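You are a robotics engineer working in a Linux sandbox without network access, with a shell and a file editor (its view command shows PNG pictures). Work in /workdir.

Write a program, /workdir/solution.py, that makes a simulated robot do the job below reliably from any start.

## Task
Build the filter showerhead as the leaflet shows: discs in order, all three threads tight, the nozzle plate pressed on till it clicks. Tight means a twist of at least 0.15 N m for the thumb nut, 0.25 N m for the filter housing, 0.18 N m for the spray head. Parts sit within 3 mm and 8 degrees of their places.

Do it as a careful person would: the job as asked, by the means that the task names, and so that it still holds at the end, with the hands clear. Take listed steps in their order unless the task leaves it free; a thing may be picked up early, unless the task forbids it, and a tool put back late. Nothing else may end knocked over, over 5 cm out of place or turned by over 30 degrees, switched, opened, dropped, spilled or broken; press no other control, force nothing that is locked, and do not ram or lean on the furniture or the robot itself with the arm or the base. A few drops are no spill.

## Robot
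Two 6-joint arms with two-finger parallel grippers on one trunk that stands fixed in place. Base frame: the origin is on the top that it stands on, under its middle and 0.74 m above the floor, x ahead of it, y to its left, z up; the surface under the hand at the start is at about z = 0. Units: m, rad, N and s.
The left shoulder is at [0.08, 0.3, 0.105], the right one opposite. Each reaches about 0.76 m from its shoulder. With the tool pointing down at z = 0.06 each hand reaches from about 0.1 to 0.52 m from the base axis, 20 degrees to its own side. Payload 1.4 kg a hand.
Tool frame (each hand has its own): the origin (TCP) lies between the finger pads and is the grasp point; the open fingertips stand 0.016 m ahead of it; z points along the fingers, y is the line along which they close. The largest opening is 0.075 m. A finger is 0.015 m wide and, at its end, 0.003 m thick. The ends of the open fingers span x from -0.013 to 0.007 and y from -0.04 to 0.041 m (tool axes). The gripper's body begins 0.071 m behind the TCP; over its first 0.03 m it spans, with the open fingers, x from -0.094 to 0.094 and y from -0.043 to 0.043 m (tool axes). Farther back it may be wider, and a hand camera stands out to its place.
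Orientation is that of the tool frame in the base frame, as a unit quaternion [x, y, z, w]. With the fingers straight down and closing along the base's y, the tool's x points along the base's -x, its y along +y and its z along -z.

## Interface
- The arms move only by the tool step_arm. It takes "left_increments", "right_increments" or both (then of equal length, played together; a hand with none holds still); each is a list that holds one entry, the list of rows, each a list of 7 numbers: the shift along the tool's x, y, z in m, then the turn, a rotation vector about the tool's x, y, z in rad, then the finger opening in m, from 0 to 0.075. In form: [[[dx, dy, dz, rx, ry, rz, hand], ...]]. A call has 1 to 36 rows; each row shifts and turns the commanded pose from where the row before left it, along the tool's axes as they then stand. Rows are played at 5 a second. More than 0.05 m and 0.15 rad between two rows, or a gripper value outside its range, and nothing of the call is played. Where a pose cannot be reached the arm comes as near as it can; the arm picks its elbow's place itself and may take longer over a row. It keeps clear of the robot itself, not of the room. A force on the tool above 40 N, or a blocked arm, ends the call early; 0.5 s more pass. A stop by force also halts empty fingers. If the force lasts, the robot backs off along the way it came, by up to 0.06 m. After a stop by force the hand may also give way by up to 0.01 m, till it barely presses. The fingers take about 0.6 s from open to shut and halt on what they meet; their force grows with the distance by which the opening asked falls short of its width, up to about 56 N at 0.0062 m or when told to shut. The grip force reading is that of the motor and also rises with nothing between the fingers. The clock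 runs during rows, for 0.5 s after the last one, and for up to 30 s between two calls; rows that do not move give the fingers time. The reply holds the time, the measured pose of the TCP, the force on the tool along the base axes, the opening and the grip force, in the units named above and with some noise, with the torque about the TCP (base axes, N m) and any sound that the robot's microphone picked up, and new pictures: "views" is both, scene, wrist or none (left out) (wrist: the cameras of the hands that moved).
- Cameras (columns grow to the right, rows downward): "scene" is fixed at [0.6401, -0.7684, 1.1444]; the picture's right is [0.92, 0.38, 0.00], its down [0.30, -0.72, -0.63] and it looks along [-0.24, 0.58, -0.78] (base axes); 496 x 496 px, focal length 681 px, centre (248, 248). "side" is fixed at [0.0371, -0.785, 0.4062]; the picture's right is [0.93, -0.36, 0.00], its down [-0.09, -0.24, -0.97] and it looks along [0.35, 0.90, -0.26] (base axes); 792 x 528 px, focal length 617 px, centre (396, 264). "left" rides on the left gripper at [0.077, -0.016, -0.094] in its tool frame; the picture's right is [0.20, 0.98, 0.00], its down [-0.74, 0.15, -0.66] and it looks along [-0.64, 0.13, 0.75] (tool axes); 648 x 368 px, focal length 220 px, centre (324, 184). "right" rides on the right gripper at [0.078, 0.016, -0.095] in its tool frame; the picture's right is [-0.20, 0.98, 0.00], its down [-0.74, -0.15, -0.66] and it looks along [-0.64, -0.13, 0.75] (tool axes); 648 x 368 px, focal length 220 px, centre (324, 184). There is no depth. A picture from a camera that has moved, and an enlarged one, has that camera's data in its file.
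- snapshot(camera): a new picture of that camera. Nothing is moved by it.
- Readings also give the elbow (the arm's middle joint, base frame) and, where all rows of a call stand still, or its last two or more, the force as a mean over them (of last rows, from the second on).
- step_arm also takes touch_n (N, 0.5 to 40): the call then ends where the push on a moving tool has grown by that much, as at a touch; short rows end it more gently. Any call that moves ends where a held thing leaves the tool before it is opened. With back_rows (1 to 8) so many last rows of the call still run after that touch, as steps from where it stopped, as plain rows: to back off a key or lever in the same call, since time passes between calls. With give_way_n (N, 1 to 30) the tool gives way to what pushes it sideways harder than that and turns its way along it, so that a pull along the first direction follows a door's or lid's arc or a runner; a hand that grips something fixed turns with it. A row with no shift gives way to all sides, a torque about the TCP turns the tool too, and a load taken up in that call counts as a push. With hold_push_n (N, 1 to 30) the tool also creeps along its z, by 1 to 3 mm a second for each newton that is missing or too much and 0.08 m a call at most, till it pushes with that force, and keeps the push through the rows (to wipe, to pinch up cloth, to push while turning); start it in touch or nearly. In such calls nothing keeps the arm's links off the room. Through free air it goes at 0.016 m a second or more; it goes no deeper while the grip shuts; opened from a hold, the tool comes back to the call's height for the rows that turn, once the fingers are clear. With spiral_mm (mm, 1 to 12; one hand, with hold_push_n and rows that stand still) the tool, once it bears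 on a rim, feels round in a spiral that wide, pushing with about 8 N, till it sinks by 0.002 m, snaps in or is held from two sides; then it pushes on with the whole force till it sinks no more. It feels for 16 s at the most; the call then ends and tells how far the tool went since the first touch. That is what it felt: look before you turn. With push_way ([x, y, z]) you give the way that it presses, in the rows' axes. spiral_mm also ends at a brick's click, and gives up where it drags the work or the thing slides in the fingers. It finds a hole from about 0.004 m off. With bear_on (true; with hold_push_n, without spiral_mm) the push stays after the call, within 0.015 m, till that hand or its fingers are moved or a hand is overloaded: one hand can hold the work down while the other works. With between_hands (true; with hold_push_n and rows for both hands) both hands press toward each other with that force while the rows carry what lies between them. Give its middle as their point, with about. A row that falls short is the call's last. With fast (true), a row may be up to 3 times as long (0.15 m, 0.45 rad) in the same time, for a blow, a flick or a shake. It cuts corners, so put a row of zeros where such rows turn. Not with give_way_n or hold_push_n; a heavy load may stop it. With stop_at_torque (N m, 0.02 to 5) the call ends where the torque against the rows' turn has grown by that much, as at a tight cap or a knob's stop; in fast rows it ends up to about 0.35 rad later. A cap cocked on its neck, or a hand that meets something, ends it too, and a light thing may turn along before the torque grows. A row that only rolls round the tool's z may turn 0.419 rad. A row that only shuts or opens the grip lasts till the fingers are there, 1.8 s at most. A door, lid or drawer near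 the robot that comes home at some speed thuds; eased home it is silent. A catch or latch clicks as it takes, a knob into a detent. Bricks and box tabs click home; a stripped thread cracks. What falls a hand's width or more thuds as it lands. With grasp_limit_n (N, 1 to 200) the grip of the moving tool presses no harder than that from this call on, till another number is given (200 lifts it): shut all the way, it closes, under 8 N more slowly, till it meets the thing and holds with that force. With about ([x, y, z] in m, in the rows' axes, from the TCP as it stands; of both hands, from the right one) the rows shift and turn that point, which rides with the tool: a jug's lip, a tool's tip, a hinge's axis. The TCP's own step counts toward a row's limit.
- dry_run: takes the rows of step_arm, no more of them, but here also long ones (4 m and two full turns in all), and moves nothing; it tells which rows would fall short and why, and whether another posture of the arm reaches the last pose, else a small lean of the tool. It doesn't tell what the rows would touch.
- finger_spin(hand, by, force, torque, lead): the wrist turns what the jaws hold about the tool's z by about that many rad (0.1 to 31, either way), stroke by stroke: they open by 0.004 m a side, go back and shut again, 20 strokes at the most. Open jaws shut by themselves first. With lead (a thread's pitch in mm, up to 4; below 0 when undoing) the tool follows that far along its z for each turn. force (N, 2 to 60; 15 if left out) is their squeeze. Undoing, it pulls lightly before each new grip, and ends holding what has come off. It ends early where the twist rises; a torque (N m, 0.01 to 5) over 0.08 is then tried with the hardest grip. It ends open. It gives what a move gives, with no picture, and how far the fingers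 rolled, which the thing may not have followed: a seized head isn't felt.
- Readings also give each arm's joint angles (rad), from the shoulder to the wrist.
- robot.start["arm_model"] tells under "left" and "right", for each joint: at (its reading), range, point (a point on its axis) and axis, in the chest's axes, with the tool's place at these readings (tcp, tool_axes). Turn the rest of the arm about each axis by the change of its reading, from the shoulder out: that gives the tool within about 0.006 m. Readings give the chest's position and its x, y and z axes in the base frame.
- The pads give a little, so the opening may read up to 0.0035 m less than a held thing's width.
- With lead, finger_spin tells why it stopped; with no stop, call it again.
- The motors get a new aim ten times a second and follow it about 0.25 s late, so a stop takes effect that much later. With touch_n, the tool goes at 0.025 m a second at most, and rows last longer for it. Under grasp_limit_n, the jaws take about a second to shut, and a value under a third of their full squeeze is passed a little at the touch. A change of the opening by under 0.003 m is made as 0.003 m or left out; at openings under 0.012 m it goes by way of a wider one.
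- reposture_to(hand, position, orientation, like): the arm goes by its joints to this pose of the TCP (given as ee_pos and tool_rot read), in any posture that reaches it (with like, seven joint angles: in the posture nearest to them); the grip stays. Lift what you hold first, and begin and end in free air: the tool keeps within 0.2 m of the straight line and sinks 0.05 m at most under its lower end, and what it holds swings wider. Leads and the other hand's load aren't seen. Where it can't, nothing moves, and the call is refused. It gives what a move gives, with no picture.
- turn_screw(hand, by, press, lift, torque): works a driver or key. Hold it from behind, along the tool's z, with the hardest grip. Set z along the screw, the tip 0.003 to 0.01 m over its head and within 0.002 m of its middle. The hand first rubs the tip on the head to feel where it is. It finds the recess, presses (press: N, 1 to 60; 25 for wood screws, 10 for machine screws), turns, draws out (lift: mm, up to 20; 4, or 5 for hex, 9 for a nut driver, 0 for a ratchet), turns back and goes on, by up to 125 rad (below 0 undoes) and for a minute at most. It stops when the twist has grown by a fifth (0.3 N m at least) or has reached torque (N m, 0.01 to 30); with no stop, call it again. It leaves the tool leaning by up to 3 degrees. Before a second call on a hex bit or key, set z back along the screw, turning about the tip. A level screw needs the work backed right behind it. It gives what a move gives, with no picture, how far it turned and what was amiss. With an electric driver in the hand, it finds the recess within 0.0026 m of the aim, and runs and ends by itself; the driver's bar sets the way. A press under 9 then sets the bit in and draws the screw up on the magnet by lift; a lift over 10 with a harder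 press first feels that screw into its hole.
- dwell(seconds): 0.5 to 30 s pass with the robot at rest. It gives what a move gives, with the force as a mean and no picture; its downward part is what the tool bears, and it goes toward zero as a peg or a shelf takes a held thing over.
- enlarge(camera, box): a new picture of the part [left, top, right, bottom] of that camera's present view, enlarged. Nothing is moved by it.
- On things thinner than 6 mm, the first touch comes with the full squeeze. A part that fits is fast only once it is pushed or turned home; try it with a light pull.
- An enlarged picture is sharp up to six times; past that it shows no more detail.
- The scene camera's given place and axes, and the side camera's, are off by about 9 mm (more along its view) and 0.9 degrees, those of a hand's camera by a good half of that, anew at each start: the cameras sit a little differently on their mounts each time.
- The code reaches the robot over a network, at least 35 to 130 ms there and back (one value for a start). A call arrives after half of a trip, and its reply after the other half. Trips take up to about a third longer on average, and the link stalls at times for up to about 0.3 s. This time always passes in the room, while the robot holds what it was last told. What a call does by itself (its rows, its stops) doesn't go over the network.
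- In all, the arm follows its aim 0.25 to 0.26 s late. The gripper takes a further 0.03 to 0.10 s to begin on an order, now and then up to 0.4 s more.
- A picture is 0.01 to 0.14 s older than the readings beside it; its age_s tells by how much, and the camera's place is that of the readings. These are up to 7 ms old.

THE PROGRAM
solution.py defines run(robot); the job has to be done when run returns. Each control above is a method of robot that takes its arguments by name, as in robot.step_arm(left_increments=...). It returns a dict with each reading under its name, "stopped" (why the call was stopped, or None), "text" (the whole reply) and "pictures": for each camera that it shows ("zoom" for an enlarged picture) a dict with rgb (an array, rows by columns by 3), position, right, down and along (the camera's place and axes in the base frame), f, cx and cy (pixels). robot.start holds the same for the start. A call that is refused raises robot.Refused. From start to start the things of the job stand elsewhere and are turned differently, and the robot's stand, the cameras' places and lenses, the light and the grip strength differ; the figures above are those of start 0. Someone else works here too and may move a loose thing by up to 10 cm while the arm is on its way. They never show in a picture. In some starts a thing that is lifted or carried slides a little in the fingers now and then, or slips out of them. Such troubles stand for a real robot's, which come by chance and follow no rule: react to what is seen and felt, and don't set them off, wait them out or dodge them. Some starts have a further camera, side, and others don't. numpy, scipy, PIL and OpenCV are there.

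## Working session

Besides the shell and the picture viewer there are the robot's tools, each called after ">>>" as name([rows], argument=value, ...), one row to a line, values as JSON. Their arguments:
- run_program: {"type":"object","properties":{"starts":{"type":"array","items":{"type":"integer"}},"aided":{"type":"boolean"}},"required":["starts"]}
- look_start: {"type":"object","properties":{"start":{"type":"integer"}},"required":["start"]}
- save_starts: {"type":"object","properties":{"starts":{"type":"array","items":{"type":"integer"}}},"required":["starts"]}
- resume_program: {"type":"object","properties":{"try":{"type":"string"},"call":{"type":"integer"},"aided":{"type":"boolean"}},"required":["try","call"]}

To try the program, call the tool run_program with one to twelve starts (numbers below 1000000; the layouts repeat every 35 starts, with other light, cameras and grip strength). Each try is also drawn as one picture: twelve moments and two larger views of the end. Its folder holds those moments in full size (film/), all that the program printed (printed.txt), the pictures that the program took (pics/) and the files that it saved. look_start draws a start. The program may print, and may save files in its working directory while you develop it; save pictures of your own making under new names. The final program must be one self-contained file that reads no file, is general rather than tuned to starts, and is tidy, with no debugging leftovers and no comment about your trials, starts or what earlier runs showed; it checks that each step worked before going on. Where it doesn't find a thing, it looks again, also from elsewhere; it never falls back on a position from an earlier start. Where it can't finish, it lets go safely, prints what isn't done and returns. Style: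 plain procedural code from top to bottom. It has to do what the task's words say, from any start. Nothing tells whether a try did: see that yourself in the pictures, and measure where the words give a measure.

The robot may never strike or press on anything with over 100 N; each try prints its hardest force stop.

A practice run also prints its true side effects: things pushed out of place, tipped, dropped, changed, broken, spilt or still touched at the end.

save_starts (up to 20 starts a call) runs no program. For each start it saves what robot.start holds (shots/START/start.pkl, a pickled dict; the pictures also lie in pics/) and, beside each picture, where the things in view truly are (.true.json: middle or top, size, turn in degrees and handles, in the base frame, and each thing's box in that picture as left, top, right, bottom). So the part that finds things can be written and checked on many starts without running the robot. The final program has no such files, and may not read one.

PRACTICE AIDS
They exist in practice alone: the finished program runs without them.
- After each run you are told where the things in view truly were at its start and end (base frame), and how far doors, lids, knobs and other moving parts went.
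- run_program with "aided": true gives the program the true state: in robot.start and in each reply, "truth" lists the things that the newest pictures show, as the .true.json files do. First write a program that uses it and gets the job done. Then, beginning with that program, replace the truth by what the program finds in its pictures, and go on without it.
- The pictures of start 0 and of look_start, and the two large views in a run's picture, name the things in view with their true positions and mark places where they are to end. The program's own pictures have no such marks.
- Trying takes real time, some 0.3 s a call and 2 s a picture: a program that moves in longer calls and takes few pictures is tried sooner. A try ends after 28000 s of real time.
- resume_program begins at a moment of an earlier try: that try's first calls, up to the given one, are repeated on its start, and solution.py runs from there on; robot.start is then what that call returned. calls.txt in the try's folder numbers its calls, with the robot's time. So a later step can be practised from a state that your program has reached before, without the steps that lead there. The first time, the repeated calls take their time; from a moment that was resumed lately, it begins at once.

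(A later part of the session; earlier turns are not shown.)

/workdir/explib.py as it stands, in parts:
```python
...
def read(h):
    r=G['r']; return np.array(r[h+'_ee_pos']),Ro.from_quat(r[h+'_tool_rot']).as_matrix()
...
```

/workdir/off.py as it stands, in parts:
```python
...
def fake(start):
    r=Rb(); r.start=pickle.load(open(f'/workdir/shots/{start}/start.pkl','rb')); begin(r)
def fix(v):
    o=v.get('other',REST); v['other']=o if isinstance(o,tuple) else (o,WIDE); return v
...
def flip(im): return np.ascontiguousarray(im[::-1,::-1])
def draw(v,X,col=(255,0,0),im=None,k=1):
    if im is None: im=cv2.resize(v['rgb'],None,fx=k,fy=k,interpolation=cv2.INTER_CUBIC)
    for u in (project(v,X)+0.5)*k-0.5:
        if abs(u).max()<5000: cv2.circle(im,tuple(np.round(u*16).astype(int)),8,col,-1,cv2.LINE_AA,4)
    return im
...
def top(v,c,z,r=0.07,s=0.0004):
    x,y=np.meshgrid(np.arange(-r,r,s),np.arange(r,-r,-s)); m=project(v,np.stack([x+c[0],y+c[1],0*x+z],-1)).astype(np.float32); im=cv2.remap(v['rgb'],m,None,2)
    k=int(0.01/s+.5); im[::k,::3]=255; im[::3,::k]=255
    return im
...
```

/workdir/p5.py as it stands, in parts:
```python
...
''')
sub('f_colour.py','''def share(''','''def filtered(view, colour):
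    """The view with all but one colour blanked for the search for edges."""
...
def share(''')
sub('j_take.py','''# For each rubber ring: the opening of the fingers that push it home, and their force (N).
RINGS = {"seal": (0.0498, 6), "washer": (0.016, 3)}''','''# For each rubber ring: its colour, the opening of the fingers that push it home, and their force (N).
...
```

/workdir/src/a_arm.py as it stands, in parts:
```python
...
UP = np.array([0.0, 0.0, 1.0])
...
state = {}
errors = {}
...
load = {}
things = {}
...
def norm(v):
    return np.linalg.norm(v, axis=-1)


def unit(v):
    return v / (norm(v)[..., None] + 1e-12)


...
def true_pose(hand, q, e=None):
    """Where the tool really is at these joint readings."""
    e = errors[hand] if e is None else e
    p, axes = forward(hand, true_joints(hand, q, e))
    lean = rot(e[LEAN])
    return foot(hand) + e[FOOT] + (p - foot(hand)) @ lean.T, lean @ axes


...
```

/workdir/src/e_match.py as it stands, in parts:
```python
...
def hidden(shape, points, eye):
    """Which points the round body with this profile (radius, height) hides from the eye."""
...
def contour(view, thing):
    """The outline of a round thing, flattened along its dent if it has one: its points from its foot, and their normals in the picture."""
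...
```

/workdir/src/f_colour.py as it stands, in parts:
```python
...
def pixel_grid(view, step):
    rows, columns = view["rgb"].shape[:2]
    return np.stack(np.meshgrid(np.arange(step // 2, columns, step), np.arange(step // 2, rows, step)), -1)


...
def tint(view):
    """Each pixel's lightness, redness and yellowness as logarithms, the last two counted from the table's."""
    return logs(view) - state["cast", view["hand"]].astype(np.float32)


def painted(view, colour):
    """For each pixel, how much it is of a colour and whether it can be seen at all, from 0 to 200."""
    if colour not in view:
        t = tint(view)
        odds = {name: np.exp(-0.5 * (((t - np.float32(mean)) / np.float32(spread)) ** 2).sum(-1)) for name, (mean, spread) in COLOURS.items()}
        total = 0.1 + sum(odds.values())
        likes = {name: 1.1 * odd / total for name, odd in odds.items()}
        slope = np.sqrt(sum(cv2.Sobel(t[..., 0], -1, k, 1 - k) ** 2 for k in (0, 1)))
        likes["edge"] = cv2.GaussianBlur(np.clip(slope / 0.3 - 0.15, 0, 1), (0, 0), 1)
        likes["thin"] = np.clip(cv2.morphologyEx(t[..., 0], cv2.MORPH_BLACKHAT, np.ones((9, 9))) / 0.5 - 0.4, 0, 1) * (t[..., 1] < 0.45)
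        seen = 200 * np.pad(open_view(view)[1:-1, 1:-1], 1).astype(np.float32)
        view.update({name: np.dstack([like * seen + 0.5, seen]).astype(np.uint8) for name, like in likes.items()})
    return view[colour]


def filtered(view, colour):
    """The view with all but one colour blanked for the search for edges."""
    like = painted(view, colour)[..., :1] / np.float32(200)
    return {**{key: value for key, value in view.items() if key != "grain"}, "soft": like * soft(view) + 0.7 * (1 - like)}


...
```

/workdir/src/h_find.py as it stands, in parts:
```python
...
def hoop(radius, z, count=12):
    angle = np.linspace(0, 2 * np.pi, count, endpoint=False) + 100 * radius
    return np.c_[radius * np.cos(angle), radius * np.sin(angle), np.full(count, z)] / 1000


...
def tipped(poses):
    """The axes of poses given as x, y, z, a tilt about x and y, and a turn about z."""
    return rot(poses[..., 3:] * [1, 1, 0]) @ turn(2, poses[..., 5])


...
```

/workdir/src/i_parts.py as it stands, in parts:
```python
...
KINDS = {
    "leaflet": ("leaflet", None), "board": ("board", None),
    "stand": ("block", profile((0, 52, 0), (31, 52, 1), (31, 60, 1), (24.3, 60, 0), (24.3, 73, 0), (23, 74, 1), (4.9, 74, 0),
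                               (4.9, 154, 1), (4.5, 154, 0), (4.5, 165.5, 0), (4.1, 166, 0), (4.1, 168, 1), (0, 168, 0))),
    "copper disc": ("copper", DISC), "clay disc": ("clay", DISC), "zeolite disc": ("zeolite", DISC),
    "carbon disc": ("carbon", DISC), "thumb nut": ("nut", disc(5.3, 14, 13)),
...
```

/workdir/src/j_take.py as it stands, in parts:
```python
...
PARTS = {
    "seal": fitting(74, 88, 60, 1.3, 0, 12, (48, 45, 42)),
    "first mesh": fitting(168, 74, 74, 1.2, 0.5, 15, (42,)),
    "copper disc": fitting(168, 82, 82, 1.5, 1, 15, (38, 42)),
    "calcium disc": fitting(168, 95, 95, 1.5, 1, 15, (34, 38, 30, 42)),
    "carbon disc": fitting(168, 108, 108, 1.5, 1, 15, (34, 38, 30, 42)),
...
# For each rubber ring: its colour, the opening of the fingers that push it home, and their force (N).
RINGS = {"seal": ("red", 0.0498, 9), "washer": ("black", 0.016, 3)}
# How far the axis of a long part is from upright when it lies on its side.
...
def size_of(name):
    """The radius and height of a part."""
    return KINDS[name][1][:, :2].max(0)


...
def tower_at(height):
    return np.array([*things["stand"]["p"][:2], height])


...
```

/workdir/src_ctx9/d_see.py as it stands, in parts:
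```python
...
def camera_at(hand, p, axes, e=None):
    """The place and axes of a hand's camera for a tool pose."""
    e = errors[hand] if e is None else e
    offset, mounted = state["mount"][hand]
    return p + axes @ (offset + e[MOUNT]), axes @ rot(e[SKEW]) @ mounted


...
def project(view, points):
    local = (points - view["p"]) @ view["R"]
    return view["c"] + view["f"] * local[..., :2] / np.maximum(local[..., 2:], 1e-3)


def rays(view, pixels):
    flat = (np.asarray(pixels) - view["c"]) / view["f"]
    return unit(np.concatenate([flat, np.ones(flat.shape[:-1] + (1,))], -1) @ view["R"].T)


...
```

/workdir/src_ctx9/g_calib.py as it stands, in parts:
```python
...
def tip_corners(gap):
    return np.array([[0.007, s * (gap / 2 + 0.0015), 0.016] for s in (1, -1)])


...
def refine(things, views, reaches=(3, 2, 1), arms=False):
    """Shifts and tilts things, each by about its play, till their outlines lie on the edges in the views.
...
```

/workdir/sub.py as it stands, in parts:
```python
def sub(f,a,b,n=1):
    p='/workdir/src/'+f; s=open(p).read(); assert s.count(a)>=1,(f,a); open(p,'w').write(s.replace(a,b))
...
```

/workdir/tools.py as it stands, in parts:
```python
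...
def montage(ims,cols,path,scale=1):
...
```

View /workdir/m.png

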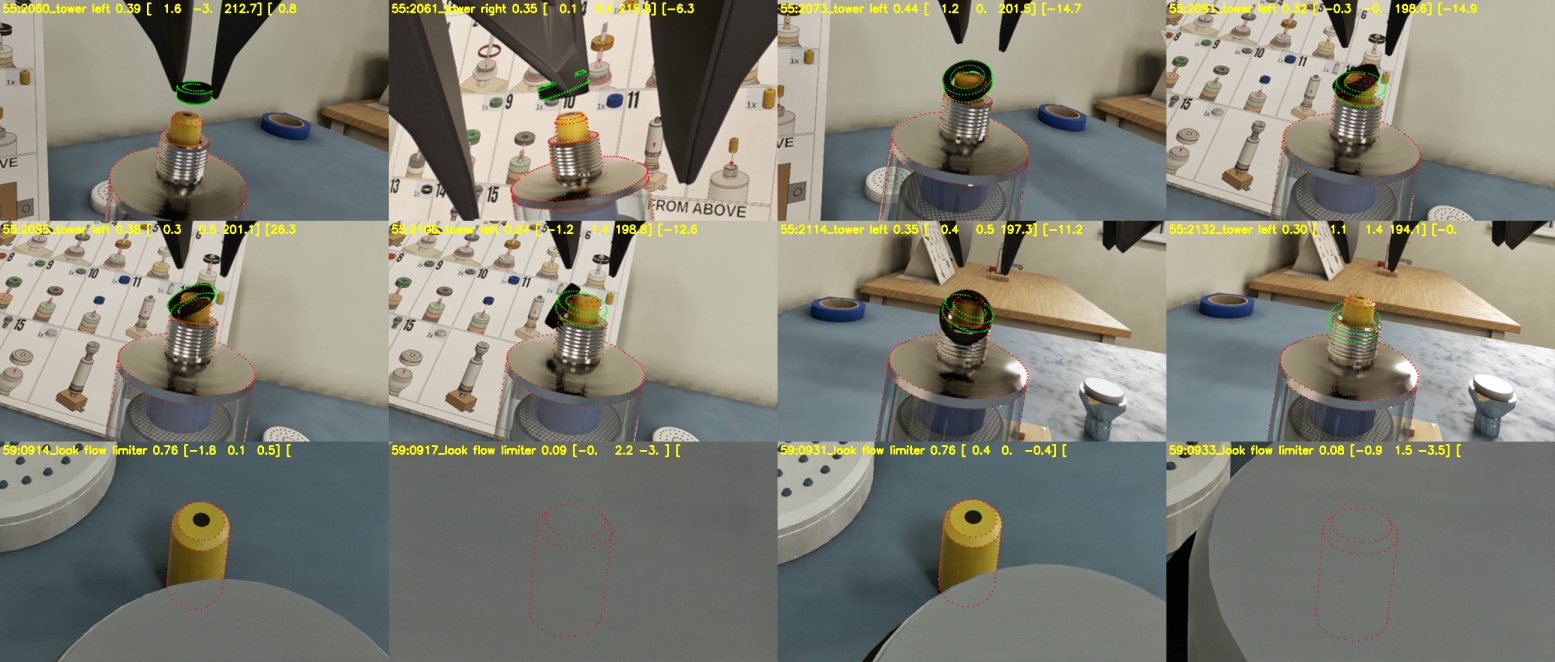

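```bash
cd /workdir && cp -r src src_ctx11
cat > ringx.py <<'E'
def ring_by_colour(view, name):
    """The ring in the pose at the tower that covers most of its colour and least else in a view, and the share of it that shows that colour."""
    shape, (radius, height), top = KINDS[name][1], size_of(name), tower_at(PARTS[name]["entry"])
    far, fine = norm(top - view["p"]), np.sqrt(radius) / 140
    cell = int(view["f"] * fine / far) + 1
    grid = pixel_grid(view, cell)
    like, seen = cv2.blur(painted(view, RINGS[name][0]), (cell, cell))[grid[..., 1], grid[..., 0]].reshape(-1, 2).T / 200
    ways, depth = rays(view, grid).reshape(-1, 3), np.full(like.shape, far)
    for step in radius / 2 ** np.arange(6):
        depth += step * (1 - 2 * hidden(view["tower"]["shape"], view["p"] + depth[:, None] * ways - tower_at(0), view["p"] - tower_at(0)))
    body = np.vstack([hoop(1000 * r, 1000 * z, int(7 * radius / fine)) for r in np.linspace(shape[0, 0] + fine / 2, radius - fine / 2, 4)
                      for z in np.linspace(fine - height, height - fine, int(height / fine) + 1) / 2]).astype(np.float32)

    def covered(poses):
        points = poses[:, None, :3] + body @ np.swapaxes(tipped(poses), 1, 2)
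        columns, rows = np.moveaxis(np.clip(project(view, points) // cell, 0, np.array(grid.shape[1::-1]) - 1).astype(int), -1, 0)
        cells = rows * grid.shape[1] + columns
        cover = np.zeros((len(poses), len(like) + 1))
        np.put_along_axis(cover, np.where(norm(points - view["p"]) < depth[cells], cells, -1), 1, 1)
        sunk = (points[..., 2] < top[2]) & (norm((points - top)[..., :2]) < np.where(points[..., 2] < PARTS[name]["seat"], radius, shape[0, 0] - 0.001))
        return cover[:, :-1], sunk.mean(1)

    def score(poses):
        cover, sunk = covered(poses)
        return cover @ (2 * like - seen) * fine ** 2 / (4 * radius * height) - 3 * sunk

    spread = np.array([0.15 * radius, 0.15 * radius, 0.004, 0.35, 0.35, 0])
    best, sc = search(score, np.r_[top - 0.004 * UP, 0, 0, 0], spread, 400, 10)
    cover, axis = covered(best[None])[0][0], tipped(best)[:, 2]
    return dict(things[name], p=best[:3] - axis * height / 2, axis=axis), cover @ like / (cover @ seen + 5), sc

def search(score, start, spread, count, rounds=7):
    dice, best = np.random.RandomState(0), start[None]
    for shrink in 0.7 ** np.arange(rounds):
        poses = np.vstack([best, best[dice.randint(len(best), size=count)] + shrink * dice.randn(count, 6) * spread])
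        scores = score(poses)
        best = poses[np.argsort(-scores)[:count // 20]]
    return best[0], scores.max()
E
cat > t_ring.py <<'E'
from off import *
exec(open('ringx.py').read())
fake(0); ims=[]
for spec in sys.argv[1:]:
    run,st,sel=spec.split(':')
    for n in sel.split(','):
        f=glob.glob(f'runs/{run}_start{st}/views/{int(n):04d}_*tower.pkl')[0]
        v=fix(pickle.load(open(f,'rb'))); errors.update(v['errors']); state['cast',v['hand']]=v['cast']
        things['stand'],old=v['objs']; name=old['name']; things[name]=old
        t0=time.time(); r,sure,sc=ring_by_colour(v,name); t0=time.time()-t0
        d=lambda r: f"{np.round((r['p']-tower_at(0))*1000,1)} {np.round(np.degrees(r['axis'][:2]))}"
        r2=dict(r,play=(0.0007,0.0007,0.03)); s2=refine([r2],[dict(filtered(v,RINGS[name][0]))],(1.5,1,0.7))[0]
        print(st,n,name,f'{sure:.2f} {sc:.2f}',d(r),f'| {s2:.2f}',d(r2),'| old',d(old),round(t0,1))
        im=v['rgb'].copy(); draw(v,r['p']+contour(v,r)[0][::2],(0,255,0),im); im=flip(im)[:,140:508].copy(); cv2.putText(im,f'{st}:{n} {sure:.2f}',(4,20),0,0.7,(255,255,0),2); ims.append(im)
montage(ims,min(6,len(ims)),'m.png',0.7)
E
python3 t_ring.py 072:45:92,99,107,128 072:68:102,109 072:55:2073,2081,2085,2106,2114,2132; grep -E "^  tower|^  ring" runs/072_start55/log.txt | sed -n 5,12p;  grep -E "^  tower|^  ring" runs/072_start59/log.txt | sed -n 3,8p; sed -n '/checkpoint flow/,/checkpoint washer/p' runs/072_start43/log.txt | grep -E "^  (tower|ring|off|grip)"
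```

```text
45 92 seal 0.73 0.27 [-5.2  8.5 67.9] [-17.  26.] | 0.47 [-5.1  8.4 67.5] [-16.  26.] | old [-1.7  2.3 73.8] [-13.  13.] 2.3
45 99 seal 0.44 -0.03 [-16.1  -1.9  78.9] [-13.  -0.] | 0.16 [-16.2  -1.9  78.7] [-13.  -1.] | old [-1.6  3.5 73.6] [-14.  16.] 2.2
45 107 seal 0.72 0.52 [-5.   8.3 67.4] [-16.  26.] | 0.66 [-4.9  8.1 67.3] [-16.  26.] | old [-0.7  1.6 59.7] [-1. -1.] 2.2
45 128 seal 0.70 0.57 [-10.4  10.4  69.4] [-17.  26.] | 0.56 [-10.4  10.3  69.1] [-17.  26.] | old [-2.6  4.  70.9] [-15.  19.] 2.2
68 102 seal 0.72 0.26 [ 7.9 10.1 67.5] [19. 31.] | 0.39 [ 7.8 10.  67.2] [19. 31.] | old [ 3.1  2.2 74.4] [15. 13.] 2.0
68 109 seal 0.45 -0.03 [ 9.8  7.3 81.6] [-3. 13.] | 0.21 [ 9.8  7.2 81.6] [-3. 14.] | old [-3.9 -2.9 70.8] [-16. -12.] 1.8
55 2073 washer 0.59 0.21 [  0.3   0.8 201.8] [-12.  31.] | 0.43 [  0.4   0.7 201.7] [-12.  31.] | old [  1.2   0.  201.5] [-15.  27.] 2.2
55 2081 washer 0.63 0.22 [  0.1   1.2 201.7] [-11.  30.] | 0.49 [  0.1   1.2 201.5] [-11.  30.] | old [ -0.3  -0.  198.6] [-15.  -2.] 2.4
55 2085 washer 0.63 0.22 [ -0.2   1.2 202.2] [-11.  30.] | 0.49 [ -0.1   1.2 201.9] [-11.  30.] | old [  0.3   0.5 201.1] [26. 31.] 2.3
55 2106 washer 0.66 0.20 [  0.8   6.3 199.6] [ 5. 49.] | 0.28 [  0.7   6.4 199.5] [ 4. 50.] | old [ -1.2   1.4 198.8] [-13.  -8.] 2.3
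55 2114 washer 0.45 -0.04 [ -0.4   0.7 201. ] [-15. -24.] | 0.24 [ -0.5   0.7 200.7] [-16. -24.] | old [  0.4   0.5 197.3] [-11.  12.] 2.3
55 2132 washer 0.10 -0.38 [  0.1   0.  198.7] [  9. -13.] | 0.11 [  0.2  -0.  198.9] [ 10. -13.] | old [  1.1   1.4 194.1] [-0. 20.] 2.3
  tower 101 left 0.68 [ 0.  -0.6 69.2] [1.7 0.9] [0.  1.8 0.5]
  ring 0 nudge left [-48. 118.] 10.2 [2. 1.]
  tower 104 left 0.71 [ 0.2 -0.7 69.1] [1.7 0.9] [-0.2  1.8 -0.1]
  ring 0 push left [-48. 117.] 10.1 [2. 1.]
  tower 133 left 0.69 [-0.7 -0.9 68.9] [ 1.3 -0.2] [-1.4  0.5 -0.1]
  ring 0 check left [-48.  21.] 9.6 [ 1. -0.]
  tower 139 left 0.63 [-0.1 -0.1 68.7] [ 1.2 -0.1] [-0.5  1.6  0. ]
  ring 1 nudge left [12. 81.] 9.3 [ 1. -0.]
  tower 87 left 0.67 [-0.6  0.1 59.9] [ 0.3 -0.3] [ 0.3 -0.8 -0. ]
  ring 0 nudge left [-60.   9.] 0.0 [ 0. -0.]
  tower 88 left 0.67 [-0.6  0.1 59.9] [ 0.3 -0.2] [ 0.3 -0.8 -0. ]
  ring 0 push left [-60.   9.] 0.1 [ 0. -0.]
  tower 115 left 0.72 [-0.5  0.  59.8] [ 0.3 -0.3] [ 0.2 -1.1 -0.2]
  ring 0 check left [-60.   9.] -0.0 [ 0. -0.]
  grip n1220 F [0.4 0.1 1.4] w 0.0 g 30.8
  grip n1246 F [-0.6 -0.4 -0.7] w 0.0129 g 3.6
  tower 1252 right 0.32 [  0.8   2.4 213.1] [2.6 2.7] [-0.6 -2.9  0.1]
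  tower 1253 left 0.35 [ -1.   -1.1 213.7] [4.2 3.3] [-3.6  0.9 -0.1]
  off [-2.1 -0.4  0.5] [3.6 3.6]
  tower 1257 right 0.28 [  0.3   0.4 212.3] [4.4 3.4] [-2.  -3.  -0.1]
  tower 1258 left 0.33 [  0.1  -0.1 212.7] [5.2 3.5] [-3.7  0.7 -0.1]
  off [-0.1  0.  -0.5] [4.8 3.7]
  tower 1271 right 0.69 [  0.2  -0.6 200.7] [-26.1 -26.9] [-1.  -3.7 -0.4]
  ring 0 nudge right [ 54. -44.] 11.4 [-26. -27.]
  tower 1279 right 0.49 [ -1.8   0.2 201. ] [-22.7 -25.3] [-0.4 -2.9 -0. ]
  ring 1 nudge right [ 90. -42.] 11.0 [-23. -25.]
  tower 1294 right 0.44 [  0.6   0.8 201. ] [-18.6 -23.8] [-0.8 -2.8 -0.1]
  ring 1 push right [ 90. -38.] 10.3 [-19. -24.]
  tower 1321 right 0.44 [ -0.7   0.7 196. ] [ 0.4 -0.1] [ 0.6 -4.1 -0.3]
  ring 1 check right [ 90. 159.] -0.2 [ 0. -0.]
```

View /workdir/m.png

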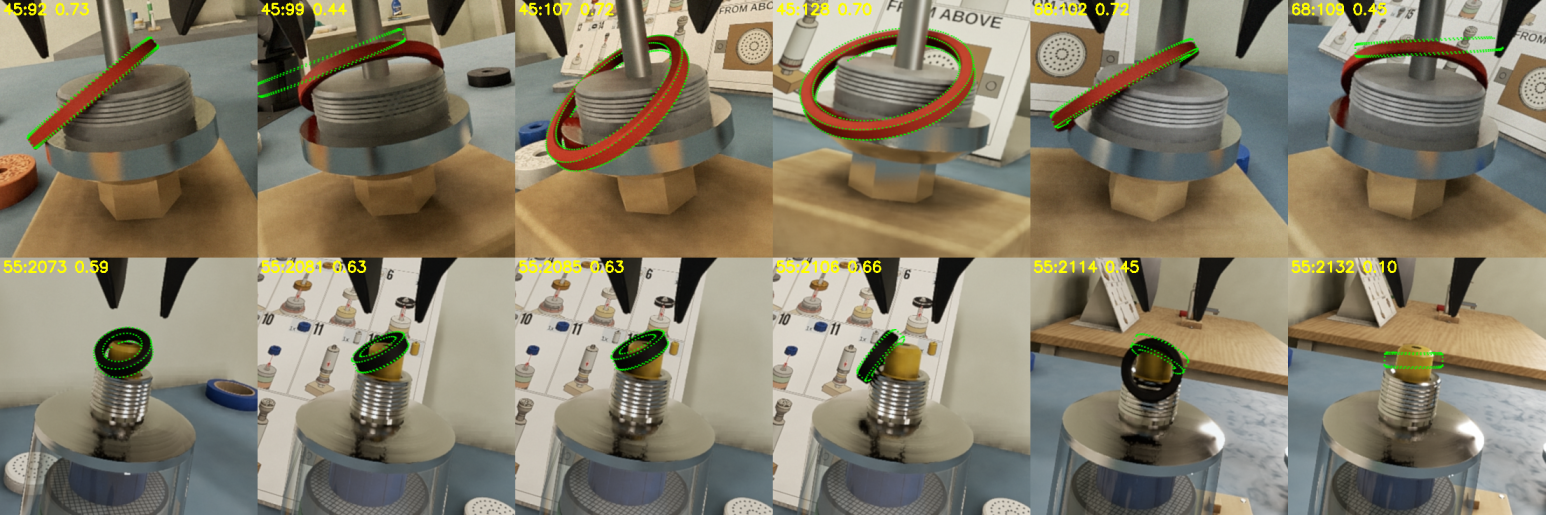

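```bash
cd /workdir && python3 - <<'E'
s=open('ringx.py').read()
s=s.replace("cover @ (2 * like - seen)","cover @ (like - 0.25 * seen)")
s=s.replace('''    spread = np.array([0.15 * radius, 0.15 * radius, 0.004, 0.35, 0.35, 0])
    best, sc = search(score, np.r_[top - 0.004 * UP, 0, 0, 0], spread, 400, 10)
''','''    starts = np.array([[*(tower_at(z) + 0.7 * radius * norm(lean) * lean), *np.cross(UP, lean)] for tilt in range(0, 1000, 130)
                       for lean in hoop(tilt, 0, 1 + tilt // 30) for z in np.linspace(PARTS[name]["seat"], top[2], 6) + height / 2])
    best, sc = search(score, starts, np.array([0.07 * radius, 0.07 * radius, 0.0015, 0.1, 0.1, 0]), 300)
''')
s=s.replace("np.random.RandomState(0), start[None]","np.random.RandomState(0), start")
s=s.replace("- 3 * sunk","- sunk")
open('ringx.py','w').write(s)
E
python3 t_ring.py 072:45:92,99,107 072:68:109,120,123 072:55:2073,2106,2114,2132,101,133 072:59:87 072:43:1271,1279,1294,1321 068:7:$(grep -m1 "^  tower" runs/068_start7/log.txt | awk '{print $2}')
```

```text
45 92 seal 0.73 0.28 [-5.6  7.8 68.1] [-17.  26.] | 0.45 [-5.4  7.7 67.7] [-16.  26.] | old [-1.7  2.3 73.8] [-13.  13.] 1.8
45 99 seal 0.40 0.06 [-7.6 20.3 64.8] [-18.  36.] | 0.31 [-7.4 20.3 64.9] [-19.  37.] | old [-1.6  3.5 73.6] [-14.  16.] 1.6
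45 107 seal 0.71 0.56 [-5.8  8.1 67.8] [-16.  25.] | 0.61 [-5.5  8.  67.6] [-16.  26.] | old [-0.7  1.6 59.7] [-1. -1.] 1.5
68 109 seal 0.42 0.10 [ 9.4 12.  67.6] [22. 27.] | 0.35 [ 9.4 12.  66.9] [21. 27.] | old [-3.9 -2.9 70.8] [-16. -12.] 1.7
68 120 seal 0.54 0.16 [ 8.   9.7 66.8] [23. 29.] | 0.52 [ 8.   9.6 66.3] [22. 30.] | old [-3.2  5.7 73.6] [-14.  17.] 1.8
68 123 seal 0.42 0.09 [ 6.1  7.  72.3] [14. 22.] | 0.25 [ 6.2  7.  72. ] [13. 22.] | old [-3.6 -2.6 73.4] [-15. -15.] 1.5
55 2073 washer 0.58 0.38 [ -0.2   1.2 202. ] [-13.  30.] | 0.41 [ -0.    1.1 201.8] [-12.  30.] | old [  1.2   0.  201.5] [-15.  27.] 2.0
55 2106 washer 0.54 0.25 [ -2.    5.9 200. ] [-16.  46.] | 0.20 [ -2.    5.7 200. ] [-17.  46.] | old [ -1.2   1.4 198.8] [-13.  -8.] 2.1
55 2114 washer 0.68 0.52 [ -0.    6.6 198.9] [-3. 47.] | 0.40 [  0.1   6.4 198.2] [-3. 47.] | old [  0.4   0.5 197.3] [-11.  12.] 1.9
55 2132 washer 0.14 -0.05 [ -5.5  -2.1 201.5] [-32. -10.] | 0.10 [ -5.6  -2.1 201.7] [-31. -11.] | old [  1.1   1.4 194.1] [-0. 20.] 2.0
55 101 seal 0.65 0.35 [-1.5  0.7 70. ] [2. 1.] | 0.59 [-1.1  0.5 69.6] [2. 1.] | old [ 0.  -0.6 69.2] [2. 1.] 1.5
55 133 seal 0.63 0.33 [-1.6  0.1 69.6] [ 1. -1.] | 0.67 [-1.5 -0.2 69.2] [ 1. -0.] | old [-0.7 -0.9 68.9] [ 1. -0.] 1.7
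59 87 seal 0.61 0.29 [-0.9  1.  60.3] [ 0. -1.] | 0.64 [-1.   0.7 60.1] [ 0. -0.] | old [-0.6  0.1 59.9] [ 0. -0.] 1.7
43 1271 washer 0.72 0.59 [ -2.7  -3.1 201.6] [-26. -26.] | 0.47 [ -2.4  -2.8 201.5] [-25. -26.] | old [  0.2  -0.6 200.7] [-26. -27.] 2.1
43 1279 washer 0.74 0.61 [ -2.9  -3.7 202.7] [-22. -33.] | 0.31 [ -2.9  -3.6 202.3] [-22. -33.] | old [ -1.8   0.2 201. ] [-23. -25.] 2.2
43 1294 washer 0.72 0.56 [ -1.3  -1.6 202.7] [ -7. -34.] | 0.32 [ -1.   -1.6 202.3] [ -8. -33.] | old [  0.6   0.8 201. ] [-19. -24.] 2.0
43 1321 washer 0.57 0.41 [ -2.7  -5.6 203.2] [ -3. -38.] | 0.16 [ -2.4  -5.6 203.1] [ -3. -38.] | old [ -0.7   0.7 196. ] [ 0. -0.] 2.0
7 65 seal 0.76 0.42 [-0.6  0.1 66.9] [-7. 10.] | 0.56 [-0.6  0.3 66.5] [-7. 10.] | old [-0.3  0.4 66.4] [-7. 10.] 1.7
```

View /workdir/m.png

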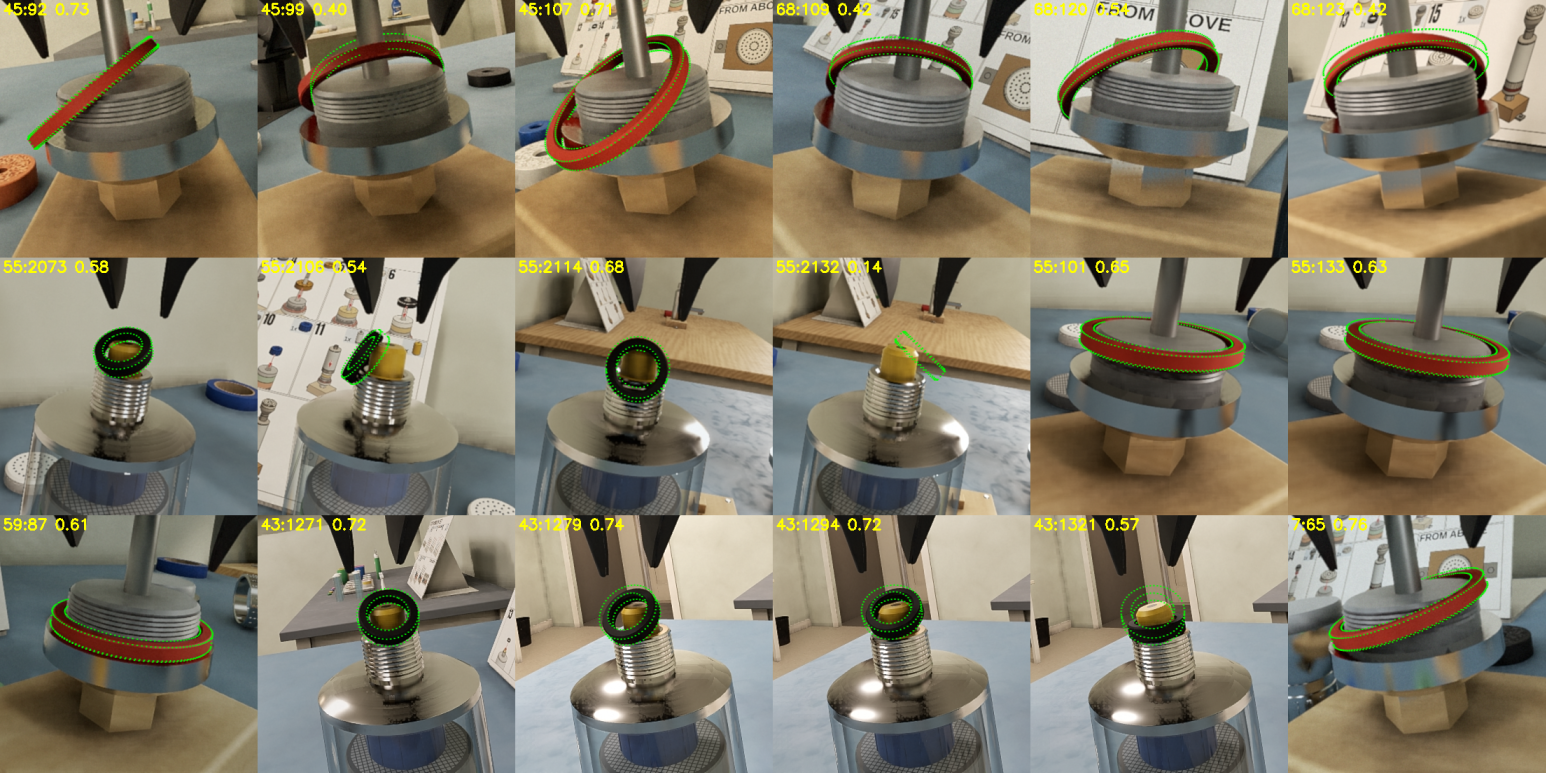

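```bash
cd /workdir && cat > t_col.py <<'E'
from off import *
fake(0); ims=[]
for spec in sys.argv[1:]:
    run,st,sel=spec.split(':')
    for n in sel.split(','):
        f=glob.glob(f'runs/{run}_start{st}/views/{int(n):04d}_*tower.pkl')[0]
        v=fix(pickle.load(open(f,'rb'))); errors.update(v['errors']); state['cast',v['hand']]=v['cast']; t=tint(v)
        if v['objs'][1]['name']=='seal': g=np.clip((t[...,1]-t[...,2]+0.1)/0.8,0,1)
        else: g=np.clip((4.6-t[...,0])/1.6,0,1)
        ims.append(flip(cv2.applyColorMap((g*255).astype(np.uint8),cv2.COLORMAP_JET)[...,::-1])[:,140:508].copy())
montage(ims,min(6,len(ims)),'m.png',0.6)
E
for r in 069_start11 069_start17 069_start31 070_start7 070_start11; do echo $r $(sed -n '/checkpoint flow/,$p' runs/$r/log.txt | grep -E "^  (off|ring . nudge|ring . check)" | cut -c1-60 | tr '\n' ';'; sed -n '/checkpoint flow/,$p' runs/$r/log.txt | grep "^  tower" | tail -1 | cut -c1-30); done;  python3 t_col.py 072:45:99,107 072:68:109 072:55:101 072:59:87 072:55:2073,2114,2132 072:43:1271,1279,1321
```

```text
069_start11
069_start17 off [ 2.3 -2.1 -1.3] [3.4 1.2]; off [-0.6 0.7 -1.2] [5.5 1.4]; ring 0 nudge right [ 36. 231.] 9.0 [-20. 17.]; ring 0 check right [ 36. 105.] -0.2 [1. 1.]; tower 386 right 0.54 [ 1.1
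069_start31
070_start7
070_start11
```

View /workdir/m.png

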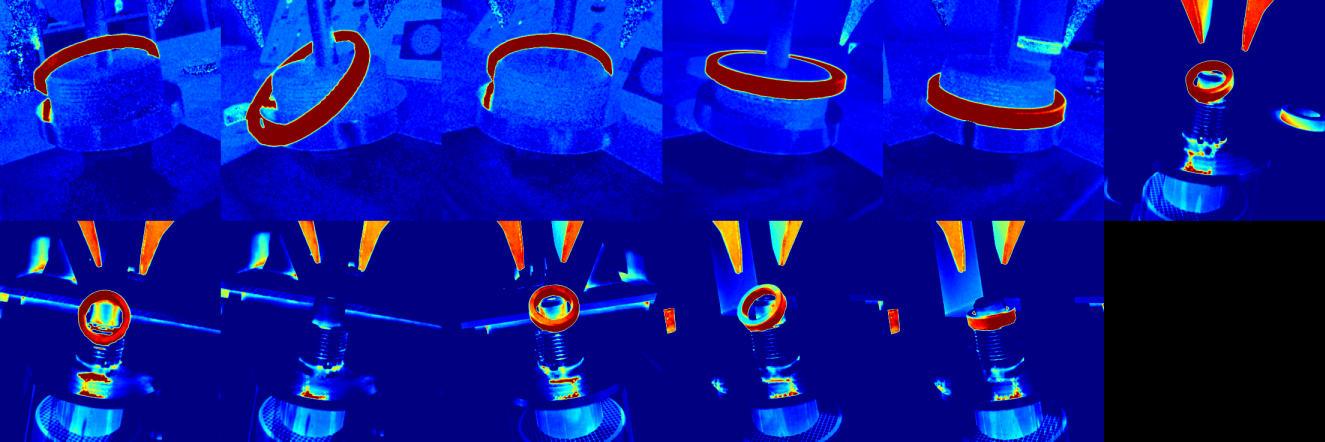

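```bash
cd /workdir && cat > ed.py <<'E'
from sub import *
sub('f_colour.py','''        seen = 200 *''','''        likes["ruby"] = np.clip((t[..., 1] - t[..., 2] - 0.22) / 0.2, 0, 1)
        likes["soot"] = np.clip((4.15 - t[..., 0]) / 0.45, 0, 1)
        seen = 200 *''')
sub('j_take.py','("red", 0.0498, 9), "washer": ("black"','("ruby", 0.0498, 9), "washer": ("soot"')
E
python3 ed.py; sed -i 's/like - 0.25 \* seen/like - 0.35 * seen/' ringx.py; python3 t_ring.py 072:45:92,99,107 072:68:109,120,123 072:55:2073,2081,2106,2114,2132,101 072:59:87 072:43:1271,1279,1294,1321 069:17:386
```

```text
45 92 seal 0.92 0.33 [-6.6  7.5 68.9] [-18.  24.] | 0.37 [-6.4  7.3 68.4] [-17.  25.] | old [-1.7  2.3 73.8] [-13.  13.] 1.8
45 99 seal 0.85 0.28 [-6.8  9.8 67.7] [-16.  26.] | 0.41 [-6.4  9.9 67.6] [-16.  26.] | old [-1.6  3.5 73.6] [-14.  16.] 1.6
45 107 seal 0.92 0.70 [-5.6  8.2 67.7] [-16.  25.] | 0.60 [-5.4  8.2 67.5] [-16.  26.] | old [-0.7  1.6 59.7] [-1. -1.] 1.6
68 109 seal 0.82 0.29 [ 6.9 10.  66.7] [21. 30.] | 0.47 [ 7.1 10.1 66.3] [21. 30.] | old [-3.9 -2.9 70.8] [-16. -12.] 1.6
68 120 seal 0.82 0.26 [ 7.5  9.6 66.6] [22. 30.] | 0.58 [ 7.5  9.6 66.3] [22. 30.] | old [-3.2  5.7 73.6] [-14.  17.] 1.6
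68 123 seal 0.78 0.24 [ 8.3 12.5 66.3] [22. 30.] | 0.64 [ 8.6 12.4 66. ] [22. 30.] | old [-3.6 -2.6 73.4] [-15. -15.] 1.5
55 2073 washer 0.86 0.57 [  0.3   0.9 201.8] [-10.  25.] | 0.47 [  0.3   0.9 201.6] [-11.  27.] | old [  1.2   0.  201.5] [-15.  27.] 1.9
55 2081 washer 0.85 0.43 [ -0.4   0.8 202. ] [-13.  32.] | 0.44 [ -0.4   0.8 201.7] [-12.  31.] | old [ -0.3  -0.  198.6] [-15.  -2.] 2.0
55 2106 washer 0.73 0.26 [ -1.3   6.1 200.6] [-10.  48.] | 0.24 [ -1.4   6.8 200.5] [-9. 48.] | old [ -1.2   1.4 198.8] [-13.  -8.] 1.8
55 2114 washer 0.86 0.58 [  0.2   6.4 198.6] [-0. 46.] | 0.34 [  0.1   6.3 198. ] [-0. 46.] | old [  0.4   0.5 197.3] [-11.  12.] 1.6
55 2132 washer 0.01 -0.16 [ -1.1  -0.2 199.8] [ 10. -13.] | 0.10 [ -1.1  -0.2 199.7] [ 10. -13.] | old [  1.1   1.4 194.1] [-0. 20.] 1.6
55 101 seal 0.90 0.50 [-1.2  0.5 70.1] [1. 1.] | 0.57 [-1.2  0.3 69.7] [2. 1.] | old [ 0.  -0.6 69.2] [2. 1.] 1.5
59 87 seal 0.95 0.49 [-0.8  1.  60.5] [-0.  1.] | 0.68 [-0.9  0.7 60.4] [-0.  0.] | old [-0.6  0.1 59.9] [ 0. -0.] 1.3
43 1271 washer 0.90 0.66 [ -1.4  -2.2 201.4] [-22. -24.] | 0.47 [ -1.5  -2.  201.1] [-23. -25.] | old [  0.2  -0.6 200.7] [-26. -27.] 1.5
43 1279 washer 0.74 0.47 [ -2.2  -2.3 201.7] [-27. -25.] | 0.33 [ -2.3  -2.2 201.8] [-27. -26.] | old [ -1.8   0.2 201. ] [-23. -25.] 1.8
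43 1294 washer 0.82 0.52 [  0.3  -0.3 201.4] [-22. -22.] | 0.40 [  0.5  -0.3 201.2] [-21. -23.] | old [  0.6   0.8 201. ] [-19. -24.] 1.8
43 1321 washer 0.79 0.29 [ -0.9  -0.5 196.3] [-2.  1.] | 0.42 [ -0.5  -0.5 196.3] [-2.  1.] | old [ -0.7   0.7 196. ] [ 0. -0.] 1.9
17 386 washer 0.86 0.33 [  0.5   0.8 196.1] [-0.  1.] | 0.52 [  0.6   0.7 195.9] [1. 0.] | old [  1.1   0.8 195.8] [1. 1.] 1.6
```

View /workdir/m.png

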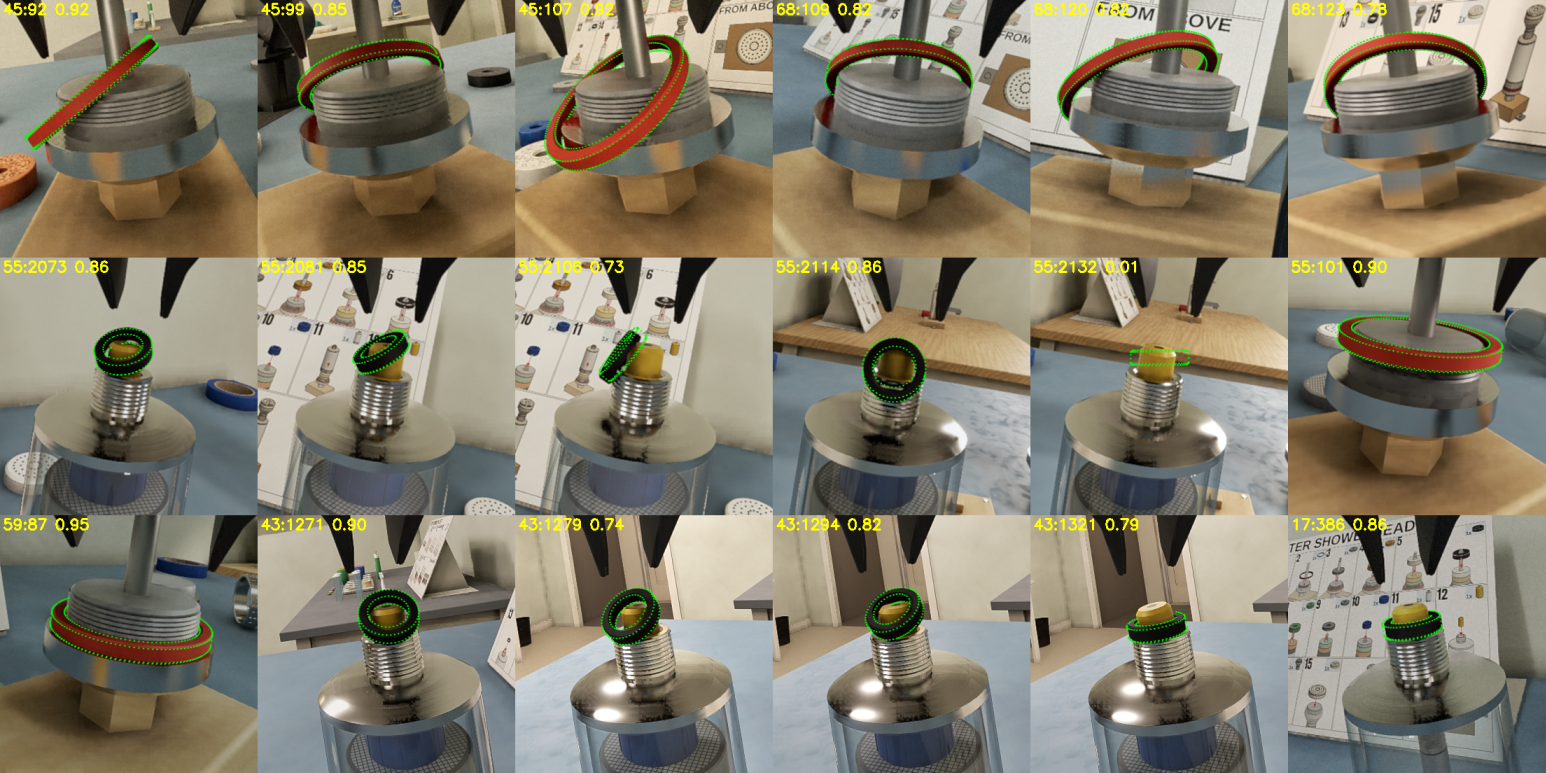

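```bash
cd /workdir && cat > t_z.py <<'E'
from off import *
fake(0); ims=[]; ims2=[]
for spec in sys.argv[1:]:
    run,st,sel=spec.split(':')
    for n in sel.split(','):
        f=glob.glob(f'runs/{run}_start{st}/views/{int(n):04d}_*.pkl')[0]
        v=fix(pickle.load(open(f,'rb'))); errors.update(v['errors']); o=v['objs'][-1]; k=3
        c=project(v,o['p']).astype(int); r=int(v['f']*0.024/norm(v['p']-o['p']))
        a=cv2.resize((255*(v['rgb']/255)**0.5).astype(np.uint8),None,fx=k,fy=k,interpolation=2); b=draw(v,o['p']+contour(v,o)[0],(0,255,0),a.copy(),k)
        for L,im in ((ims,a),(ims2,b)): L.append(flip(cv2.resize(cv2.getRectSubPix(im,(2*r*k,2*r*k),(float(c[0]*k),float(c[1]*k))),(360,360))))
montage(ims+ims2,len(ims),'m.png',0.8)
E
sed -n '/checkpoint flow/,$p' runs/069_start17/log.txt | grep -E "^  (tower|grip|sunk)" | head -7 | cut -c1-90; python3 t_z.py 072:55:2061 072:43:1258,1257 069:17:$(sed -n '/checkpoint flow/,$p' runs/069_start17/log.txt | grep "^  tower" | sed -n 4p | awk '{print $2}')
```

```text
  grip n322 F [-1.1  0.3  0.3] w 0.0114 g 5.1
  tower 327 right 0.36 [  3.7  -1.4 211.3] [2.9 0.9] [-2.7  1.3 -0.1]
  tower 328 left 0.30 [  2.6  -2.5 212.2] [3.1 1.5] [-2.2  2.  -0. ]
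  tower 330 right 0.29 [ -0.1   1.  211.3] [5.8 1.6] [-2.1  1.4 -0.1]
  tower 331 left 0.37 [ -0.3   0.5 212.1] [5.7 1.1] [-2.2  2.  -0.1]
  sunk [  0.9   0.5 206.5] n339 F [1.6 0.7 0.1] w 0.0114 g 4.7
  tower 347 right 0.48 [  0.8  -0.  200.4] [-20.4  16.8] [-3.4 -1.3 -0.1]
```

View /workdir/m.png

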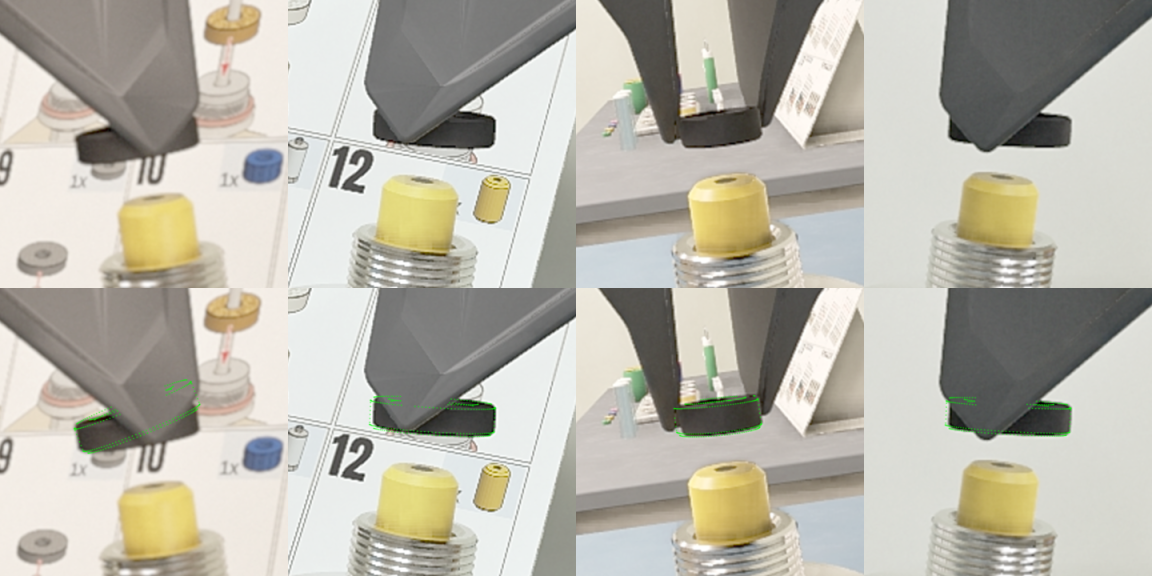

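```bash
cd /workdir && cat > t_c.py <<'E'
from off import *
import re
fake(0); ims=[]
for spec in sys.argv[1:]:
    run,st,names=spec.split(':')
    F=sorted(glob.glob(f'runs/{run}_start{st}/views/*_tower.pkl')); done=set()
    for f0,f1 in zip(F,F[1:]):
        if int(f1.split('/')[-1][:4])!=int(f0.split('/')[-1][:4])+1: continue
        a,v=[fix(pickle.load(open(f,'rb'))) for f in (f0,f1)]; o=v['objs'][-1]
        if a['hand']==v['hand'] or o['name'] in done or not any(o['name'].startswith(n) for n in names.split(',')): continue
        done.add(o['name']); errors.update(v['errors']); h=a['hand']; p,ax=true_pose(h,a['q']); cp,cR=camera_at(h,p,ax)
        tips=a['p']+((p+tip_corners(a['gap'])@ax.T-cp)@cR)@a['R'].T
        hd=unit(ax[:,2]*[1,1,0]); print(st,o['name'],h,'model corner beyond',round((tips.mean(0)-o['p'])@hd*1000,1),'above',round((tips.mean(0)-o['p'])[2]*1000,1))
        t=tips[norm(tips-v['p']).argmin()]; k=3; c=project(v,t); r=int(v['f']*0.022/norm(v['p']-t))
        b=cv2.resize((255*(v['rgb']/255)**0.5).astype(np.uint8),None,fx=k,fy=k,interpolation=2)
        for d in range(-6,7,2): cv2.circle(b,tuple(((project(v,t+hd*d/1000)+.5)*k).astype(int)),8 if d==0 else 3,(255,0,0) if d<=0 else (0,255,0),-1)
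        im=flip(cv2.resize(cv2.getRectSubPix(b,(2*r*k,2*r*k),(float(c[0]*k),float(c[1]*k))),(300,300))); cv2.putText(im,f"{st} {o['name']}",(4,20),0,0.6,(255,255,0),2); ims.append(im)
montage(ims,6,'m.png',0.8)
E
python3 t_c.py 072:55:seal,clay,thumb,washer 072:43:seal,clay,thumb,washer 069:17:flow,washer 072:59:seal,clay
```

```text
55 seal left model corner beyond -1.2 above 0.5
55 clay disc left model corner beyond 0.3 above 0.9
55 thumb nut left model corner beyond -0.1 above 4.8
55 washer left model corner beyond 0.5 above -1.4
43 seal right model corner beyond 0.5 above -0.8
43 clay disc left model corner beyond -1.0 above 1.5
43 thumb nut left model corner beyond -0.7 above 3.6
43 washer right model corner beyond 3.7 above 1.3
17 flow limiter right model corner beyond 0.8 above 12.0
17 washer right model corner beyond 1.0 above -1.3
59 seal left model corner beyond -1.8 above -1.1
59 clay disc left model corner beyond -1.0 above 1.3
```

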